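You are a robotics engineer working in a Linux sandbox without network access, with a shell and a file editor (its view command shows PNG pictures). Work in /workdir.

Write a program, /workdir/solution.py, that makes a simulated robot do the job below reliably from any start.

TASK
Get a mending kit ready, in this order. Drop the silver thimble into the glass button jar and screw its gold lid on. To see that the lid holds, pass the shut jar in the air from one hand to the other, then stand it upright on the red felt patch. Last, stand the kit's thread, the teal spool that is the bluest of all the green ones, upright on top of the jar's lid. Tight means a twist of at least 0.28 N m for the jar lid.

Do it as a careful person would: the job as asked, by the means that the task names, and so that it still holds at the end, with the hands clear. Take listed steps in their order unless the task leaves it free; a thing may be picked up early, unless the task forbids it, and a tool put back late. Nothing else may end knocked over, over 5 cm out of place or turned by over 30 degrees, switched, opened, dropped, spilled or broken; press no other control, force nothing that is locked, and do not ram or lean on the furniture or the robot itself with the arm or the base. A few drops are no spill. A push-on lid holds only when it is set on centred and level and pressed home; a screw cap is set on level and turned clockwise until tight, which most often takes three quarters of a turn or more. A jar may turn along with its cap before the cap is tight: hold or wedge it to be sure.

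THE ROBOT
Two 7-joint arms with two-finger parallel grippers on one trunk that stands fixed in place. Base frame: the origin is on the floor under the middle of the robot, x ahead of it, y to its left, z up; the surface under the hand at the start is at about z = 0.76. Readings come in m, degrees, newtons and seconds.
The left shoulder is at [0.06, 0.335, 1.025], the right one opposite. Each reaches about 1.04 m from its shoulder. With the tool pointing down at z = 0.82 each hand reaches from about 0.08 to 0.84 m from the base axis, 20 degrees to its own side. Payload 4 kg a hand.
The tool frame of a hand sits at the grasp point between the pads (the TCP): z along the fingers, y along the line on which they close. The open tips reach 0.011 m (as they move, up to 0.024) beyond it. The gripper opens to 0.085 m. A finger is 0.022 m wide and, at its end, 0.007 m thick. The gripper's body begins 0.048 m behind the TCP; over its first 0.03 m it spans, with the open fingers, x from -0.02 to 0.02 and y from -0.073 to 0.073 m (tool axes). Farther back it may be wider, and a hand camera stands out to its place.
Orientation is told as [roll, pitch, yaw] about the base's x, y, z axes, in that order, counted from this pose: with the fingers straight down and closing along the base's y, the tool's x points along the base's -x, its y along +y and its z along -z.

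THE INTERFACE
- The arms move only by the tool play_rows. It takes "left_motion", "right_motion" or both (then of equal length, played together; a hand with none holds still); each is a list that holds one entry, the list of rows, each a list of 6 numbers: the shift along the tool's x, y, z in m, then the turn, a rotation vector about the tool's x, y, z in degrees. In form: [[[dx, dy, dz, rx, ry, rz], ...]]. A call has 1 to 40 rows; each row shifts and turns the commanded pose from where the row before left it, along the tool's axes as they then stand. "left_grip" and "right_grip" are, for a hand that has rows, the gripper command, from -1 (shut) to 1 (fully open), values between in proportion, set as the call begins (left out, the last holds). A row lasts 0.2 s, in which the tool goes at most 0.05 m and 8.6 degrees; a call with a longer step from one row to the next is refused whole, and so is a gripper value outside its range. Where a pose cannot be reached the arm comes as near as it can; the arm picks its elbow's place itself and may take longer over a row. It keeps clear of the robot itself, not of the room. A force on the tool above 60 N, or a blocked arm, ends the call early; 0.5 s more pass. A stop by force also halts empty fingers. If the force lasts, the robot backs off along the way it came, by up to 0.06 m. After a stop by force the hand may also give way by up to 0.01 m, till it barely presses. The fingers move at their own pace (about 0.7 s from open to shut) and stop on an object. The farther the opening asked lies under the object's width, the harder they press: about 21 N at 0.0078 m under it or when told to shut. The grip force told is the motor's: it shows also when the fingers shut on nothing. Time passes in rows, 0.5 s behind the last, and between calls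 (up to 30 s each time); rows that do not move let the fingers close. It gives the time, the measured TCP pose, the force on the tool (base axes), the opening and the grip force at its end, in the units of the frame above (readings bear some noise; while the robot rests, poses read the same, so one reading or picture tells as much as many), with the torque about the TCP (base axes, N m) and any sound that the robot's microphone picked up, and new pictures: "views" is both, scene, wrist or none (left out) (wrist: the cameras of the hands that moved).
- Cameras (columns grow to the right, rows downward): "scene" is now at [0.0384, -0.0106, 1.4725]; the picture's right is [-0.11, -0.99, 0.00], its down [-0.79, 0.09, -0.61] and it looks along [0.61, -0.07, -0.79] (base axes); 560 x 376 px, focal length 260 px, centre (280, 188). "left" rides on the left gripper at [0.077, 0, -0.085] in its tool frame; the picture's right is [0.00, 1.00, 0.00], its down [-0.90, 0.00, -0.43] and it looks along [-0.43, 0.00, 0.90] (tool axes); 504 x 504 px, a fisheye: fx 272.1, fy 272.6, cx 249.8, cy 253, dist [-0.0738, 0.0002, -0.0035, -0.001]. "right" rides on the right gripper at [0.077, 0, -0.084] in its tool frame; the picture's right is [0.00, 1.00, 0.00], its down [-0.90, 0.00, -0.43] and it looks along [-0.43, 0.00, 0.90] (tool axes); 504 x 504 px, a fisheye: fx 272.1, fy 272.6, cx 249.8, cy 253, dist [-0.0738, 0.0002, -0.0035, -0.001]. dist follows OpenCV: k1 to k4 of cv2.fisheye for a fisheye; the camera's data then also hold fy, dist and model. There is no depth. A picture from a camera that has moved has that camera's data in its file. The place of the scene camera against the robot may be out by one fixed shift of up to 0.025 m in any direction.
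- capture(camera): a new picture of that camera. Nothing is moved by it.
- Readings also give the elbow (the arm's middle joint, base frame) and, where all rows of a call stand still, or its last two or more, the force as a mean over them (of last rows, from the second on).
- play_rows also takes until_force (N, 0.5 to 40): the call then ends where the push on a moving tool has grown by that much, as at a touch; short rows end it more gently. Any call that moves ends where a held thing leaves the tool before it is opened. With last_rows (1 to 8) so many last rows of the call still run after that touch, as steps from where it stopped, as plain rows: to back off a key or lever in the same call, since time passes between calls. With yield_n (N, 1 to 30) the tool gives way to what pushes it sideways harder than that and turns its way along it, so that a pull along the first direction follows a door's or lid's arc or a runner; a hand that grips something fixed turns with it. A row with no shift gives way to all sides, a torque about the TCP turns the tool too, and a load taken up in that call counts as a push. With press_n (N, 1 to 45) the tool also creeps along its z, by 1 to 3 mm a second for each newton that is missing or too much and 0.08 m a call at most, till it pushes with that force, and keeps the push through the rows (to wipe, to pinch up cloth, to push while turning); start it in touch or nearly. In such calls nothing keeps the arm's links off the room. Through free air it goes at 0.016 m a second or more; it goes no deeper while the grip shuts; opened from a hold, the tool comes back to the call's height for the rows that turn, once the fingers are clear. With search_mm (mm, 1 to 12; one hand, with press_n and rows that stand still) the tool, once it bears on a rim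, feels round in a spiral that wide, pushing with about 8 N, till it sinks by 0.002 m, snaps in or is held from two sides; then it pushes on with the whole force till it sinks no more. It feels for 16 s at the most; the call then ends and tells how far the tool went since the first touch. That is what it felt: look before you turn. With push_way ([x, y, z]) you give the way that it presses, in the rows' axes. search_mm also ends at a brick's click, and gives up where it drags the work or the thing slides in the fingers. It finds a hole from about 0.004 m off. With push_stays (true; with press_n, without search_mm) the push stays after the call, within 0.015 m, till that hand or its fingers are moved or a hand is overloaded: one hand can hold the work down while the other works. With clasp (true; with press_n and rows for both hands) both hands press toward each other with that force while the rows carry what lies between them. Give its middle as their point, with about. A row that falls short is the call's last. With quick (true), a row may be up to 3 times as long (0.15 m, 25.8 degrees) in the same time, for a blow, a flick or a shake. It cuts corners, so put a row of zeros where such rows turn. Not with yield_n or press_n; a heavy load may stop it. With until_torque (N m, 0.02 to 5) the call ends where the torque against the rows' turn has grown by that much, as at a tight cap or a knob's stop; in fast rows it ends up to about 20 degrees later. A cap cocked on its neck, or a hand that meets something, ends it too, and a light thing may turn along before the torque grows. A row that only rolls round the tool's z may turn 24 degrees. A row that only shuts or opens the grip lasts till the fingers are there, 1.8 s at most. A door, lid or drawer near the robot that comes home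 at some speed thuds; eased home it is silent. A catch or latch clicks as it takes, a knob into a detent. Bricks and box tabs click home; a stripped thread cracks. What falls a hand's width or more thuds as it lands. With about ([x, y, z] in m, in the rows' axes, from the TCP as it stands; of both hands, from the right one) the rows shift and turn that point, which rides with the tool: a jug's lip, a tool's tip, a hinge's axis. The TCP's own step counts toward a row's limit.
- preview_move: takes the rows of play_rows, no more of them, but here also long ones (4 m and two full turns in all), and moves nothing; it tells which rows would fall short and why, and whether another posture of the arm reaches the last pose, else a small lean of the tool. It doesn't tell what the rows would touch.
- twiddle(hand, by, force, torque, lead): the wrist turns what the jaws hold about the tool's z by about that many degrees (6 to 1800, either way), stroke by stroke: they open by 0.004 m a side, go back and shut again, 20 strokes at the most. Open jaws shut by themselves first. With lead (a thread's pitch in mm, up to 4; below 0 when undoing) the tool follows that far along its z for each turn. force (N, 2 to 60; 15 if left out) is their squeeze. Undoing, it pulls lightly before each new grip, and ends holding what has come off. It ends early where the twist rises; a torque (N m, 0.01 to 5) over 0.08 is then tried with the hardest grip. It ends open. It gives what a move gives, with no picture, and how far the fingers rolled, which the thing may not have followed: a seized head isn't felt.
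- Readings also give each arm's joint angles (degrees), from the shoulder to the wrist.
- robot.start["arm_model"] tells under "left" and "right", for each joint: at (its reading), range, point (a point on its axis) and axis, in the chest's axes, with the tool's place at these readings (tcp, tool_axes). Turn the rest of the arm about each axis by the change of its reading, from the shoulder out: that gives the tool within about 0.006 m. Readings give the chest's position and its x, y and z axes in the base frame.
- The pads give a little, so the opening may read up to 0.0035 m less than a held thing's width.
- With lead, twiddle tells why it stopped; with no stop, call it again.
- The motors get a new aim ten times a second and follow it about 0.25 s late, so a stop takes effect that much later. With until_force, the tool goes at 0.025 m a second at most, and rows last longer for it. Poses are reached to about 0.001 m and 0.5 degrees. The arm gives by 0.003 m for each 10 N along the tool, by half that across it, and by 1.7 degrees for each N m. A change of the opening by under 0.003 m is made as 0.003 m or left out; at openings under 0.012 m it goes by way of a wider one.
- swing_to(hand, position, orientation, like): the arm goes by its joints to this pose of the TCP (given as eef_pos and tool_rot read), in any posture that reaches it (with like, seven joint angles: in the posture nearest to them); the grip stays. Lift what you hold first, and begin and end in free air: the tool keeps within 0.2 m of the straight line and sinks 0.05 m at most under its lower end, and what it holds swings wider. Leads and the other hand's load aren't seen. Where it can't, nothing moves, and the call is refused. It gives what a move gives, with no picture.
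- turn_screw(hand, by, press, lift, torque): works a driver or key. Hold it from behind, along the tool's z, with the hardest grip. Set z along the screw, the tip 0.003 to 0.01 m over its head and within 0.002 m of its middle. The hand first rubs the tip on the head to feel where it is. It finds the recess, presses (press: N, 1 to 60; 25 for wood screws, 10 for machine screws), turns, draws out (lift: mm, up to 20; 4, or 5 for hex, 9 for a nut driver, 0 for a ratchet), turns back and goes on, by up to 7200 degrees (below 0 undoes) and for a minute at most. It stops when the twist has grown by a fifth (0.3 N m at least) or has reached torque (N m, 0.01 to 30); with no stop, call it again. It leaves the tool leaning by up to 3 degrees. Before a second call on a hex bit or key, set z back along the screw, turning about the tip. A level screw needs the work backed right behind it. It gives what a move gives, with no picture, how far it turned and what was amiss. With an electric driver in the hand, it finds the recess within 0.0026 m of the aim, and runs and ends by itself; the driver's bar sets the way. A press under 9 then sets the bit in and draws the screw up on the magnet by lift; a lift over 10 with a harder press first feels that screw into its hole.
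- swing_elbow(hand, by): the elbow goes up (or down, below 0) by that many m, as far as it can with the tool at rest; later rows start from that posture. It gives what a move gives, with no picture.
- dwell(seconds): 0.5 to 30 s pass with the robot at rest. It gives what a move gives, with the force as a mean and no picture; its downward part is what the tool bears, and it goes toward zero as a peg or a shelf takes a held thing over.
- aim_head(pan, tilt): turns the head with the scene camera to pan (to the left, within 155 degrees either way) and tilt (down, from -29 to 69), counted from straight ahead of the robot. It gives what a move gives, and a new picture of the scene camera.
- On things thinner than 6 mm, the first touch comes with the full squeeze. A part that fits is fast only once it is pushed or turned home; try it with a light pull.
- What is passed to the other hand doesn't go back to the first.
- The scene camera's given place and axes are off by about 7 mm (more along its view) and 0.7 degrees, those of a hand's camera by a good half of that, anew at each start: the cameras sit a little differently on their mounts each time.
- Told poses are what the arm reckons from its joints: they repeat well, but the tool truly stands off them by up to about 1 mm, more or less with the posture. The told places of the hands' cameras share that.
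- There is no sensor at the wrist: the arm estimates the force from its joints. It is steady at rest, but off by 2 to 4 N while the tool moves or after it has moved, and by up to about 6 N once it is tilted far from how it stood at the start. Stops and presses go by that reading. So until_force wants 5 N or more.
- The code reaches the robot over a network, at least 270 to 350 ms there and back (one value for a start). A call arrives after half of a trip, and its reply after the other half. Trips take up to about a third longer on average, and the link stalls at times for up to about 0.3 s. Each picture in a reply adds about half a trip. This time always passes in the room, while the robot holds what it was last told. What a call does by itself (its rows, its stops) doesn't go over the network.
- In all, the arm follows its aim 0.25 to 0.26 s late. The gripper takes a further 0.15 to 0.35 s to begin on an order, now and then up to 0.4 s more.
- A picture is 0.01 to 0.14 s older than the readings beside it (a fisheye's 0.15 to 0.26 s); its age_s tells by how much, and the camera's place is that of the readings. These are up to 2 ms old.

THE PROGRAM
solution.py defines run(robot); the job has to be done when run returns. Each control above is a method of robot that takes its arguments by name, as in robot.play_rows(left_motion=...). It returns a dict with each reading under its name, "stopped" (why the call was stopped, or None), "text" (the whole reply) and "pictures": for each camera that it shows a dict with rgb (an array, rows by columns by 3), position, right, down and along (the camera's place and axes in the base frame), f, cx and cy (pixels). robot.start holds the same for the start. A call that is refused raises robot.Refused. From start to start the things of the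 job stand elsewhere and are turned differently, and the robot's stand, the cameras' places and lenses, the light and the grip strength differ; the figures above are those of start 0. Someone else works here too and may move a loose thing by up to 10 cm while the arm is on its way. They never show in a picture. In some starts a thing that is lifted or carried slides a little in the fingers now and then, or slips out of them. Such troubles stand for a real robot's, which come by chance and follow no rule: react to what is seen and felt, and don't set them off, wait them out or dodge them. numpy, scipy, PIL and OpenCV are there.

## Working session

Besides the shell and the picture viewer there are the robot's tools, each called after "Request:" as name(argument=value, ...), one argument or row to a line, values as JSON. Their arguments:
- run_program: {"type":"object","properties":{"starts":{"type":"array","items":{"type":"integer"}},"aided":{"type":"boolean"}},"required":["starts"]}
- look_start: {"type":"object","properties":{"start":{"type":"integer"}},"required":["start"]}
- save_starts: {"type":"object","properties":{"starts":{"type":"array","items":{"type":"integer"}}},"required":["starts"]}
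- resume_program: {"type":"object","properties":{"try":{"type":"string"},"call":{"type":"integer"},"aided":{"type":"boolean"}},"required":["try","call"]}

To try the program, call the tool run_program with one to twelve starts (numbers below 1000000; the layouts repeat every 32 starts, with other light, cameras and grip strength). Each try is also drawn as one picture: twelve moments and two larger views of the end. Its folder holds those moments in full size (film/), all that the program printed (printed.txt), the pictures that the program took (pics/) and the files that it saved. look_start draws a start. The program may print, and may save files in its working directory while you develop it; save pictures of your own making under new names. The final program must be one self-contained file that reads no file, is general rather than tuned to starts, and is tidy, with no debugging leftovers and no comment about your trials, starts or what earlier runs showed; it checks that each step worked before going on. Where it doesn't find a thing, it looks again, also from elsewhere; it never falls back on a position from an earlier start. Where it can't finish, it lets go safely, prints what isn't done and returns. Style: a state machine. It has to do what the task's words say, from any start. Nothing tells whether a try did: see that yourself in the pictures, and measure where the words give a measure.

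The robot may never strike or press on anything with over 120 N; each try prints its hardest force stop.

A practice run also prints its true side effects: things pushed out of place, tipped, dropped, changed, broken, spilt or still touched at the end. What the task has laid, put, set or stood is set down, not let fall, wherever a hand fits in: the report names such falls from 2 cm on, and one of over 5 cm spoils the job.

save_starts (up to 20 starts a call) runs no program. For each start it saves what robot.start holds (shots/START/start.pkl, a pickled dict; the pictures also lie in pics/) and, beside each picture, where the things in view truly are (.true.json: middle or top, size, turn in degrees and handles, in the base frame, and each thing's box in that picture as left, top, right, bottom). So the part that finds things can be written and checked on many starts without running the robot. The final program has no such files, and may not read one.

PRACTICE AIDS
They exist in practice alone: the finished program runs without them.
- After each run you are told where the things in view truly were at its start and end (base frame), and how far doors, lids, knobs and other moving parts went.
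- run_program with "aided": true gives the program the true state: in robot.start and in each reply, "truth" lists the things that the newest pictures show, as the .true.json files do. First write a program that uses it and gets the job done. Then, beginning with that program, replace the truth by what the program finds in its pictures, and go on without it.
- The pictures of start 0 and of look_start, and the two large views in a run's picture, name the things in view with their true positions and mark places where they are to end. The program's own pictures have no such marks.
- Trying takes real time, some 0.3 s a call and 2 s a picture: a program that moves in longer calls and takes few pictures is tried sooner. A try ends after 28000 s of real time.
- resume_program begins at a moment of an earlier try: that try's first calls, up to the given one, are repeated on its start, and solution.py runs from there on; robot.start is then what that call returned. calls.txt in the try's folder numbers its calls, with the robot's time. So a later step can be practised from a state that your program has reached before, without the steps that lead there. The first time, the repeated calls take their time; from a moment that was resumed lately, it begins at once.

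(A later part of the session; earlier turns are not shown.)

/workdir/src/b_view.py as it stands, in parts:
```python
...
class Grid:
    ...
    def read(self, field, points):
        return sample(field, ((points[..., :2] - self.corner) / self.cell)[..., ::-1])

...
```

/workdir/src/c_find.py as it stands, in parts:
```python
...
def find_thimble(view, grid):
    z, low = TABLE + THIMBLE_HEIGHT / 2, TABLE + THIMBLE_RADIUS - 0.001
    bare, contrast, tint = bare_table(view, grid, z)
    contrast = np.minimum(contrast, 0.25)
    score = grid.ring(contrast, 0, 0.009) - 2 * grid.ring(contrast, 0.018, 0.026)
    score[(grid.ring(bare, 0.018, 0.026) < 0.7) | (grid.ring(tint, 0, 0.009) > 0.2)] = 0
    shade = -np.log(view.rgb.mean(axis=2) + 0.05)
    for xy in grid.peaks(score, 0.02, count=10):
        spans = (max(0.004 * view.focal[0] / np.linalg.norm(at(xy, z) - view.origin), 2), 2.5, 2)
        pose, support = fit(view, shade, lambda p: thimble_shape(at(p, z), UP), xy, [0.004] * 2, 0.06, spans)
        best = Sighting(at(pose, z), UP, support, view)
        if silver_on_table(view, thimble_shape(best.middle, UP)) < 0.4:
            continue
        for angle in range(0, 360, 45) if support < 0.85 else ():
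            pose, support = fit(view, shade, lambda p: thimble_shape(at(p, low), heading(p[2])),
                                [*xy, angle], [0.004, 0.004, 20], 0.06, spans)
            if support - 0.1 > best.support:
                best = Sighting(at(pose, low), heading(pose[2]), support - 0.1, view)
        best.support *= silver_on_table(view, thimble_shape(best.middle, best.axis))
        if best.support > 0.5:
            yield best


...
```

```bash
        """The left hand's grip round the spool's waist if there is room, else one with which to fetch it."""
        body = spool_shape(seen.middle, seen.axis)
        along = [bearing(seen.axis), bearing(-seen.axis)] if seen.lying else None
        depth = 0.0095 if seen.lying else 0.016
        waist = [self.plan_grip(arm, seen, depth, 2 * SPOOL_RADIUS, 0.062, along, 80, body) for arm in self.rig.arms]
        if waist[0] and waist[0].room > 0.008 and waist[0].aim[1] <= 45:
            return waist[0], False
        ends = [self.plan_grip(arm, seen, 0.01, SPOOL_LENGTH, FULL_OPEN, np.add(along, 90), body=body)
                for arm in self.rig.arms if seen.lying]
        options = [(grip, True) for grip in ends if grip] + [(grip, False) for grip in waist if grip]
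        return max(options, key=lambda option: min(option[0].room, 0.008) * 10000 + 40 * option[1] - option[0].aim[1],
                   default=(None, False))

    def fetch_spool(self):
        self.left.park()
        seen = self.close_in(SPOOL, lambda seen: self.hover(self.plan_spool(seen)[0]).look())
        grip, by_ends = self.plan_spool(seen)
        if grip is not None and grip.arm is self.left and not by_ends and grip.aim[1] <= 45:
            return State.TAKE_SPOOL
        if by_ends:
            grip.point = grip.point + 0.004 * tool_axes(grip.aim)[:, 0]
        arm = self.reach_in(grip, FULL_OPEN if by_ends else 0.062)
        arm.take(SPOOL, seen.middle, SPOOL_LENGTH if by_ends else 2 * SPOOL_RADIUS, 0 if by_ends else grip.aim[1])
        axis = arm.axes.T @ seen.axis
        arm.go((grip.point + 0.05 * UP - 0.03 * arm.axes[:, 2], None), (grip.above, None), step=0.018)
        middle = at(self.free_spot((0.53, -0.08)), TABLE + (SPOOL_RADIUS if seen.lying else SPOOL_LENGTH / 2))
        point, aim = arm.pose_for(middle, -10 if by_ends else arm.radial(middle) - arm.sign * 70)
        arm.travel(point + 0.015 * UP, aim, step=0.022)
        arm.lower_until_borne(middle[2])
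        self.known[SPOOL] = replace(seen, middle=middle, axis=arm.axes @ axis, view=None)
        arm.release(arm.width + 0.02)
        arm.withdraw()
        return State.FETCH_SPOOL

    def take_spool(self):
        seen = self.known[SPOOL]
        grip = self.plan_spool(seen)[0]
        self.reach_in(grip, 0.062).take(SPOOL, seen.middle, 2 * SPOOL_RADIUS, grip.aim[1] - 90 * seen.lying)
        self.left.go((grip.near, None), (grip.above, None), step=0.02)
        return State.STAND_SPOOL

    def stand_spool(self):
        left = self.left

        def look_at_lid(seen):
            side = left.level_heading(seen.middle, 0.41) + 180
            left.travel(at(seen.middle, TABLE + 0.2) - 0.03 * heading(side), (side, 0), step=0.025)
            return left.look()

        jar = self.close_in(JAR, look_at_lid)
        left.measure_load(jar.view, jar.view.green, spool_shape)
        middle = at(jar.middle, TABLE + PATCH_SIZE[2] + SHUT_HEIGHT + SPOOL_LENGTH / 2)
        side = left.aim[0]
        left.go(left.pose_for(middle + 0.035 * UP, side), step=0.02, turn=6)
        view = left.look()
        left.measure_load(view, view.green, spool_shape)
        left.go(left.pose_for(middle + 0.012 * UP, side), step=0.015)
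        left.lower_until_borne(middle[2])
        self.known[SPOOL] = Sighting(middle, UP, 1.0, None)
        left.release(0.06)
        left.withdraw()
        return State.CHECK_SPOOL

    def check_spool(self):
        view, middle = self.left.look(), self.place(SPOOL)
        shift, support = fit(view, view.green, lambda p: spool_shape(middle + p, UP), np.zeros(3), [0.005] * 3, 0.08, spans=(14, 8, 4, 3))
        self.left.park()
        if support < 0.5 or np.linalg.norm(shift) > 0.012:
            print("check_spool: the spool does not stand in the middle of the lid")
            return State.FETCH_SPOOL
        self.done.add(Step.SPOOL_PLACED)
        return State.DONE

    def clear_hand(self, arm):
        """Open a hand that holds nothing and bring it out of the work."""
        arm.release(min(arm.width + 0.03, FULL_OPEN))
        if arm.tcp[2] < TABLE + 0.19:
            arm.withdraw()
        arm.park()

    def put_jar_down(self, arm):
        arm.feel(arm.tcp - 0.1 * UP, 6)
        self.known[JAR].middle = at(arm.load_middle, TABLE + JAR_HEIGHT / 2)
        arm.load = None

    def recover(self):
        left, right = self.rig.arms
        self.rig.call("dwell", seconds=2)
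        if left.holds(JAR) and right.holds(LID) and Step.LID_ON not in self.done:
            self.wait_aside()
            return State.SEAT_LID
        if right.holds(LID) and Step.LID_ON in self.done:
            right.load = None
        for arm in (right, left):
            if arm.holds(JAR):
                self.put_jar_down(arm)
            if arm.load is None:
                self.clear_hand(arm)
        if Step.THIMBLE_IN not in self.done:
            if left.load or right.load:
                return State.DROP_THIMBLE
            return State.CHECK_THIMBLE if self.empty_jar else State.PICK_THIMBLE if self.overview else State.SURVEY
        if Step.LID_ON not in self.done:
            return State.HOLD_JAR if right.load else State.PICK_LID
        if Step.JAR_PLACED not in self.done:
            return State.PASS_JAR if Step.LID_TIGHT in self.done and Step.JAR_PASSED not in self.done else State.HOLD_JAR
        self.let_go()
        return State.FETCH_SPOOL

    def let_go(self):
        """Set down whatever the hands hold and bring them clear."""
        for arm in self.rig.arms:
            try:
                if arm.holds(JAR):
                    self.put_jar_down(arm)
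                elif arm.load:
                    xy = self.free_spot(arm.tcp)
                    arm.travel(at(xy, TABLE + 0.07), (arm.radial(at(xy, 0)), 0), step=0.022)
                    arm.feel(at(xy, TABLE + 0.015), 6)
                    if arm.load.thing in self.known:
                        self.known[arm.load.thing].middle[:2] = xy
                elif np.linalg.norm(arm.tcp - arm.home) < 0.01:
                    continue
                self.clear_hand(arm)
            except (Trouble, GiveUp) as trouble:
                print(f"letting go: {trouble}")


def run(robot):
    Job(robot).run()
EOF
python3 - <<'EOF'
s=open('/workdir/src/a_head.py').read()
s=s.replace("import dataclass","import dataclass, replace").replace("FULL_OPEN = 0.085\n","FULL_OPEN = 0.085\nSIDE_TILT = 77  # of the hand that holds the jar from the side\n")
open('/workdir/src/a_head.py','w').write(s)
s=open('/workdir/src/e_job.py').read()
s=s.replace("clear = None if body is None or floor > TABLE else","clear = None if body is None or seen.view is None or floor > TABLE else")
open('/workdir/src/e_job.py','w').write(s)
EOF
cat > harness.py <<'EOF'


# ---- development harness (not part of the final program) ----
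import json as _json, traceback as _tb
class _Spy:
    def __init__(s, robot):
        s._r=robot;s.start=robot.start;s.Refused=robot.Refused;s.n=0;s.out=[];s.log=[];s.T={};s.job=None;s.state='';s.note(robot.start)
    def note(s,r):
        seen=set()
        for t in r.get('truth',[]):
            n=t['name']
            if n not in('button jar','jar lid','thimble','felt patch','thread spool') or n in seen: continue
            if (n=='thread spool' and (t['size'][0]!=0.035 or t['centre'][0]>1.03)) or (n=='felt patch' and t['size'][0]>0.0745 and t['centre'][0]>0.64) or (n=='felt patch' and n in s.T and t['size']!=s.T[n]['size']): continue
            seen.add(n);o=s.T.get(n)
            if o and (np.linalg.norm(np.array(o['centre'])-t['centre'])>0.0015 or abs(o['tilt']-t['tilt'])>2 or abs(o['yaw']-t['yaw'])>1): s.out.append(f"      ~{n} {t['centre']} y{t['yaw']} t{t['tilt']}")
            s.T[n]=t
    def __getattr__(s,name):
        def f(**k):
            s.n+=1
            try: r=getattr(s._r,name)(**k)
            except s.Refused as e: s.out.append(f'{s.n} REFUSED {name} {e}');raise
            side=k.get('hand') or k.get('camera') or ('left' if 'left_motion' in k else 'right')
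            if name=='capture':
                a=s.job.left if side=='left' else s.job.right;p=r['pictures'][side]
                s.log.append(dict(tag=s.state,call=s.n,cam=side,position=p['position'].tolist(),tcp=a.tcp.tolist(),R=a.axes.tolist(),w=a.width,mount=a.mount.tolist(),truth={k:dict(v) for k,v in s.T.items()}))
                s.out.append(f'{s.n} LOOK {side}')
            else:
                extra=[l[:150] for l in r['text'].split('\n') if not l.startswith(('left_','right_','chest','head','time','left joints','right joints','truth'))]
                opt={a:b for a,b in k.items() if 'motion' not in a and a not in('like','position','orientation','hand')}
                g=lambda x:r.get(side+'_'+x)
                s.out.append(f"{s.n} {side[0]} {name[:5]} t{r.get('time_s')} {g('eef_pos')} q{np.round(g('joint angles')).astype(int).tolist()} F{g('wrist_force')} Tz{g('wrist_torque')[2]} w{g('grip_width')} {g('finger_force')} {opt or ''} {extra or ''}")
            s.note(r);return r
        return f
_NAMES={THIMBLE:'thimble',JAR:'button jar',LID:'jar lid',PATCH:'felt patch',SPOOL:'thread spool'}
def _wrap(job,spy,name,show):
    f=getattr(job,name)
    def g(*a,**k):
        if show is None: spy.state=name;spy.out.append('== '+name)
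        r=f(*a,**k)
        if show: spy.out.append('   '+name+' '+show(r,*a))
        return r
    setattr(job,name,g)
def run(robot):
    spy=_Spy(robot);job=spy.job=Job(spy)
    def sight(r,thing,*a):
        if r is None: return thing+' NONE'
        t=spy.T.get(_NAMES[thing])
        return f"{thing} {np.round(r.middle,4)} ax{bearing(r.axis):.0f}{'L' if r.lying else ''} s{r.support:.2f}"+(f" err{np.round((r.middle-t['centre'])*1e3,1)}" if t else '')
    for st in State:
        if st is not State.DONE: _wrap(job,spy,st.value,None)
    _wrap(job,spy,'spot',sight)
    _wrap(job,spy,'agree',lambda r,thing,ss,*a:f"{r} {sight(job.known.get(thing),thing)} of {[(np.round(x.middle[:2],2).tolist(),round(x.support,2)) for x in ss][:9]}")
    _wrap(job,spy,'turn_lid',lambda r,*a:f"{r} turned {job.turned:.0f}")
    _wrap(job,spy,'reach_in',lambda r,g,*a:f"{np.round(g.aim)} room {g.room:.3f}")
    for a in job.rig.arms: _wrap(a,spy,'measure_load',lambda r,*x,a=a:f"{np.round(a.load.middle*1e3,1)} {a.load.upright:.1f}"+(f" true {np.round(a.axes.T@(spy.T[_NAMES[a.load.thing]]['centre']-a.tcp)*1e3,1)}" if spy.T else ''))
    global print
    _p=print
    def print(*a): _p('#',spy.n,*a);spy.out.append('!! '+' '.join(map(str,a)))
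    try:
        if '_SETUP' in globals(): _SETUP(job,spy)
        job.run()
    except Exception: _p(_tb.format_exc())
    finally:
        print=_p
        open('out.txt','w').write('\n'.join(spy.out));_json.dump(spy.log,open('log.json','w'))
EOF
cat > build.sh <<'EOF'
#!/bin/sh
# build.sh final | dev [extra.py]
cd /workdir
cat src/[a-z]_*.py > solution.py
if [ "$1" = dev ]; then cat harness.py $2 >> solution.py; fi
python3 -m py_compile solution.py && wc -l solution.py
EOF
chmod +x build.sh; ./build.sh dev; python3 -m pyflakes solution.py 2>&1 | head; python3 t8.py | grep -E 'hand|spool'
```

```text
1306 solution.py
python3.13: No module named pyflakes
none runs/011_start9 spools
lid held hand  11 mean [-0.14  1.04  0.14  0.36  0.89] sd [0.63 0.67 1.33 0.48 0.08] max [1.06 1.25 3.85]
ring hand      11 mean [1.   0.66 1.39 1.64 0.79] sd [0.81 0.58 2.28 4.25 0.1 ] max [1.6  1.14 6.77]
spools         9 mean [ 0.73 -0.08 -3.74  0.99  1.  ] sd [1.54 1.86 2.52 0.02 0.  ] max [3.51 3.37 4.22]
spool          10 mean [ 1.49  0.28 -0.16  1.    1.  ] sd [1.22 1.27 1.37 0.01 0.  ] max [2.77 2.49 3.16]
spool2         10 mean [-0.02  0.56 -0.09  0.93  1.  ] sd [0.51 0.89 0.4  0.04 0.  ] max [1.04 1.49 0.69]
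over jar hand  9 mean [ -0.55   0.87 -93.66  90.     0.85] sd [0.61 0.44 0.51 0.   0.02] max [1.06 0.72 1.01]
level hand     9 mean [  0.8   -0.45 -92.67   0.11   0.87] sd [0.83 0.54 0.43 0.31 0.05] max [1.71 1.11 0.91]
```

```bash
cd /workdir && sed -i 's/        if best.support > 0.5:\n            best.support = min/X/' src/c_find.py && python3 - <<'EOF'
s=open('/workdir/src/c_find.py').read()
s=s.replace("""        if best.support > 0.5:
            best.support = min""","""        if best.support > 0.35:
            best.support = min""")
open('/workdir/src/c_find.py','w').write(s)
EOF
./build.sh dev
```

```text
1306 solution.py
```

Request:
run_program(
  starts=[12],
  aided=true,
)

```text
start 12: the program ran to its end; ended at 300 s after 133 calls; force stops 0; side effects: none; picture: runs/012_start12/film.png
truly, at the start (base frame, m): thimble middle [0.388, -0.103, 0.771], turned 40.0 degrees; button jar middle [0.551, -0.137, 0.809], turned 163.0 degrees; felt patch middle [0.439, 0.024, 0.761], turned -69.0 degrees; thread spool middle [0.858, 0.039, 0.778], turned 31.0 degrees; jar lid middle [0.47, -0.2, 0.767], turned -90.0 degrees; moss green thread spool middle [0.668, 0.178, 0.775], turned 34.0 degrees; forest green thread spool middle [0.701, 0.094, 0.775], turned 33.0 degrees; forest green thread spool middle [0.696, 0.195, 0.775], turned 33.0 degrees; button middle [0.541, -0.147, 0.769], turned -77.0 degrees; taped bottle green thread spool middle [0.709, 0.016, 0.777], turned 34.0 degrees; button middle [0.564, -0.141, 0.769], turned -37.0 degrees; forest green thread spool middle [0.728, 0.108, 0.775], turned 33.0 degrees; taped bottle green thread spool middle [0.736, 0.036, 0.777], turned 34.0 degrees
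truly, at the end (base frame, m): thimble middle [0.44, 0.022, 0.785], turned -6.0 degrees; button jar middle [0.44, 0.022, 0.812], turned 118.0 degrees; felt patch middle [0.439, 0.024, 0.761], turned -69.0 degrees; thread spool middle [0.44, 0.019, 0.892], turned -35.0 degrees; jar lid middle [0.44, 0.022, 0.857], turned -31.0 degrees; stitch length dial middle [0.744, 0.551, 0.978], turned to -20.0 degrees (shut -60.0, open 60.0); tailors chalk middle [0.652, -0.37, 0.763], turned -70.0 degrees; handwheel middle [0.805, 0.481, 0.975], turned to -0.0 degrees (shut 0.0, open 360.0); felt patch middle [0.671, 0.385, 0.761], turned -85.0 degrees; button middle [0.649, -0.287, 0.766], turned 10.0 degrees; lint roller middle [0.719, 0.296, 0.785], turned 1.0 degrees; button middle [0.692, -0.288, 0.766], turned 160.0 degrees; button middle [0.674, -0.262, 0.766], turned 110.0 degrees; button middle [0.658, -0.239, 0.766], turned -40.0 degrees; button tray middle [0.67, -0.25, 0.769], turned -87.0 degrees; button middle [0.647, -0.212, 0.766], turned -90.0 degrees
truly, parts that move: stitch length dial turns from -60 (shut) to 60 (open) degrees: -20 at the start, -20 to -20 on the way, -20 at the end; stitch pattern dial turns from -60 (shut) to 60 (open) degrees: -60 at the start, -60 to -60 on the way, -60 at the end; handwheel turns from 0 (shut) to 360 (open) degrees: -0 at the start, -0 to -0 on the way, -0 at the end; bobbin winder shaft turns from 0 (shut) to 360 (open) degrees: 0 at the start, 0 to 0 on the way, 0 at the end; bobbin winder lever slides from 0 (shut) to 20 (open) mm: 0 at the start, 0 to 0 on the way, 0 at the end; power switch slides from 0 (shut) to 22 (open) mm: 0 at the start, 0 to 0 on the way, 0 at the end; speed slider slides from 0 (shut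) to 40 (open) mm: 0 at the start, 0 to 0 on the way, 0 at the end; snap press lever turns from 0 (shut) to 32 (open) degrees: -0 at the start, -0 to -0 on the way, -0 at the end
# 13 pick_thimble: the right hand shut to 0.000 m on the thimble
# 133 The mending kit is ready.
```

```bash
cd /workdir && sed -E 's/ q\[[^]]*\]//; s/ t[0-9.]+ / /' runs/012_start12/out.txt | cut -c1-170 | head -42; echo ...; grep -E '^(==|   [a-z]|!!)' runs/012_start12/out.txt | cut -c1-130 | tail -n +22
```

```text
== survey
1 l swing [0.4896, 0.42, 1.0302] F[0.9, -0.7, -1.0] Tz0.19 w0.0851 0.1  
2 r swing [0.4898, -0.4201, 1.0293] F[-1.7, 0.8, -1.0] Tz0.07 w0.0851 0.0  
3 LOOK left
4 LOOK right
5 r aim_h [0.4898, -0.42, 1.0296] F[-1.7, 0.7, -1.0] Tz0.09 w0.0851 0.1 {'pan': 0, 'tilt': 50} 
   agree True jar [ 0.5536 -0.1394  0.809 ] ax0 s0.84 err[ 2.6 -2.4  0. ] of [([0.55, -0.13], 0.88), ([0.55, -0.14], 0.84)]
   agree True thimble [ 0.3845 -0.1005  0.771 ] ax0 s1.00 err[-3.5  2.5  0. ] of [([0.4, -0.09], np.float64(0.84)), ([0.63, 0.29], np.float64(0.59)), ([0.39, -0.11], np.f
   agree True lid [ 0.4736 -0.2016  0.7675] ax0 s1.00 err[ 3.6 -1.6  0.5] of [([0.48, -0.21], 1.0), ([0.47, -0.22], 0.89), ([0.47, -0.2], 1.0), ([0.79, -0.42], 0.56), ([0
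   agree True patch [0.434  0.0262 0.7615] ax23L s0.99 err[-5.   2.2  0.5] of [([0.44, 0.02], 0.99), ([0.43, 0.03], 0.99), ([1.01, 0.44], 0.41), ([0.88, -0.54], 0.65), ([
== pick_thimble
6 r play_ [0.3834, -0.1008, 0.9194] F[-1.1, 0.8, -2.8] Tz0.13 w0.0851 0.1 {'right_grip': 1.0} 
7 r play_ [0.3843, -0.1007, 0.8677] F[0.2, -0.1, -1.2] Tz0.17 w0.0851 0.1  
8 LOOK right
   spot thimble [ 0.389  -0.1022  0.771 ] ax0 s1.00 err[1.  0.8 0. ]
9 r play_ [0.3894, -0.102, 0.8664] F[0.0, 1.2, -1.8] Tz0.17 w0.0851 0.0  
10 r play_ [0.3892, -0.1019, 0.8664] F[0.1, 1.2, -1.9] Tz0.18 w0.0451 0.1 {'right_grip': 0.0588235294117645} 
11 r play_ [0.3889, -0.1022, 0.838] F[1.1, -0.9, -1.1] Tz0.23 w0.0451 0.2  
      ~thimble [0.386, -0.097, 0.771] y40.0 t0
12 r play_ [0.389, -0.1024, 0.7867] F[-1.7, 0.7, -2.2] Tz0.17 w0.0451 0.0 {'until_force': 12} 
      ~thimble [0.365, -0.018, 0.771] y39.0 t0
   reach_in [35.  0.] room 0.030
13 r play_ [0.3893, -0.1023, 0.7872] F[-1.7, 0.7, -2.2] Tz0.17 w0.0 17.1 {'right_grip': -1.0} 
!! pick_thimble: the right hand shut to 0.000 m on the thimble
== recover
14 r dwell [0.3893, -0.1023, 0.7872] F[-1.7, 0.7, -2.2] Tz0.16 w0.0 17.2 {'seconds': 2} 
15 r play_ [0.3893, -0.1023, 0.7872] F[-1.7, 0.7, -2.2] Tz0.16 w0.03 0.0 {'right_grip': -0.2941176470588236} 
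16 r play_ [0.3891, -0.1023, 0.8723] F[-0.9, 0.6, -2.4] Tz0.07 w0.03 0.1  
17 r play_ [0.4888, -0.4203, 1.03] F[0.4, -1.5, -0.5] Tz0.13 w0.0851 0.0 {'right_grip': 1.0} 
18 l play_ [0.4899, 0.4199, 1.0302] F[0.0, -0.4, -0.3] Tz0.07 w0.0851 0.1 {'left_grip': 1.0} 
== pick_thimble
19 r play_ [0.3897, -0.1022, 0.9193] F[-0.5, 0.5, -2.1] Tz0.07 w0.0851 0.1 {'right_grip': 1.0} 
20 r play_ [0.3893, -0.1026, 0.8668] F[-1.1, 0.5, -1.7] Tz0.19 w0.0851 0.1  
21 LOOK right
   spot thimble [ 0.366  -0.0178  0.771 ] ax0 s1.00 err[1.  0.2 0. ]
22 r play_ [0.3658, -0.0171, 0.9206] F[-0.8, -2.4, -1.9] Tz-0.11 w0.0851 0.0 {'right_grip': 1.0} 
23 r play_ [0.3656, -0.0182, 0.8657] F[-1.2, -0.6, -2.9] Tz0.23 w0.0851 0.1  
24 LOOK right
   spot thimble [ 0.3656 -0.0173  0.771 ] ax0 s1.00 err[0.6 0.7 0. ]
25 r play_ [0.3657, -0.0172, 0.9208] F[-0.5, -0.6, -4.6] Tz0.06 w0.0851 0.0 {'right_grip': 1.0} 
26 r play_ [0.3658, -0.0178, 0.866] F[-2.4, -0.8, -3.0] Tz0.06 w0.0851 0.1  
27 r play_ [0.3661, -0.0175, 0.8665] F[-2.4, -0.2, -3.5] Tz0.03 w0.0451 0.0 {'right_grip': 0.0588235294117645} 
...
   reach_in [-12.   0.] room 0.017
== hold_jar
   spot jar [ 0.5507 -0.1388  0.809 ] ax0 s0.99 err[-0.3 -1.8  0. ]
== seat_lid
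   measure_load [ 0.7 -0.  16.9] 0.0 true [-0.   0.3 16.3]
   spot jar [ 0.5515 -0.1375  0.809 ] ax0 s0.68 err[ 0.5 -0.5  0. ]
== screw_lid
   turn_lid (False, 0.009999999999999995) turned 90
   turn_lid (False, 0.09) turned 179
   turn_lid (True, -0.15) turned 261
   turn_lid (False, 0.41000000000000003) turned 275
== pass_jar
== stand_jar
== check_jar
   spot jar [0.4381 0.022  0.809 ] ax0 s0.68 err[-1.9  0.  -3. ]
   spot patch [0.4371 0.0218 0.7615] ax22L s0.94 err[-1.9 -2.2  0.5]
== fetch_spool
   agree True spool [0.8603 0.041  0.7775] ax120L s1.00 err[ 2.3  2.  -0.5] of [([0.87, 0.04], np.float32(0.95)), ([0.86, 0.04], 1
   spot spool [0.8591 0.0402 0.7775] ax122L s1.00 err[ 1.1  1.2 -0.5]
   reach_in [32. 33.] room 0.000
== fetch_spool
   spot spool [ 0.5462 -0.0923  0.7775] ax79L s0.85 err[ 0.2  1.7 -0.5]
== take_spool
   reach_in [79.  0.] room 0.030
== stand_spool
   spot jar [0.4405 0.0224 0.809 ] ax0 s0.70 err[ 0.5  0.4 -3. ]
   measure_load [-2.1  0.   9.6] -96.7 true [-2.   1.   8.8]
   measure_load [0.4 0.  9.8] -96.7 true [-0.4 -0.3 10.4]
== check_spool
!! The mending kit is ready.
```

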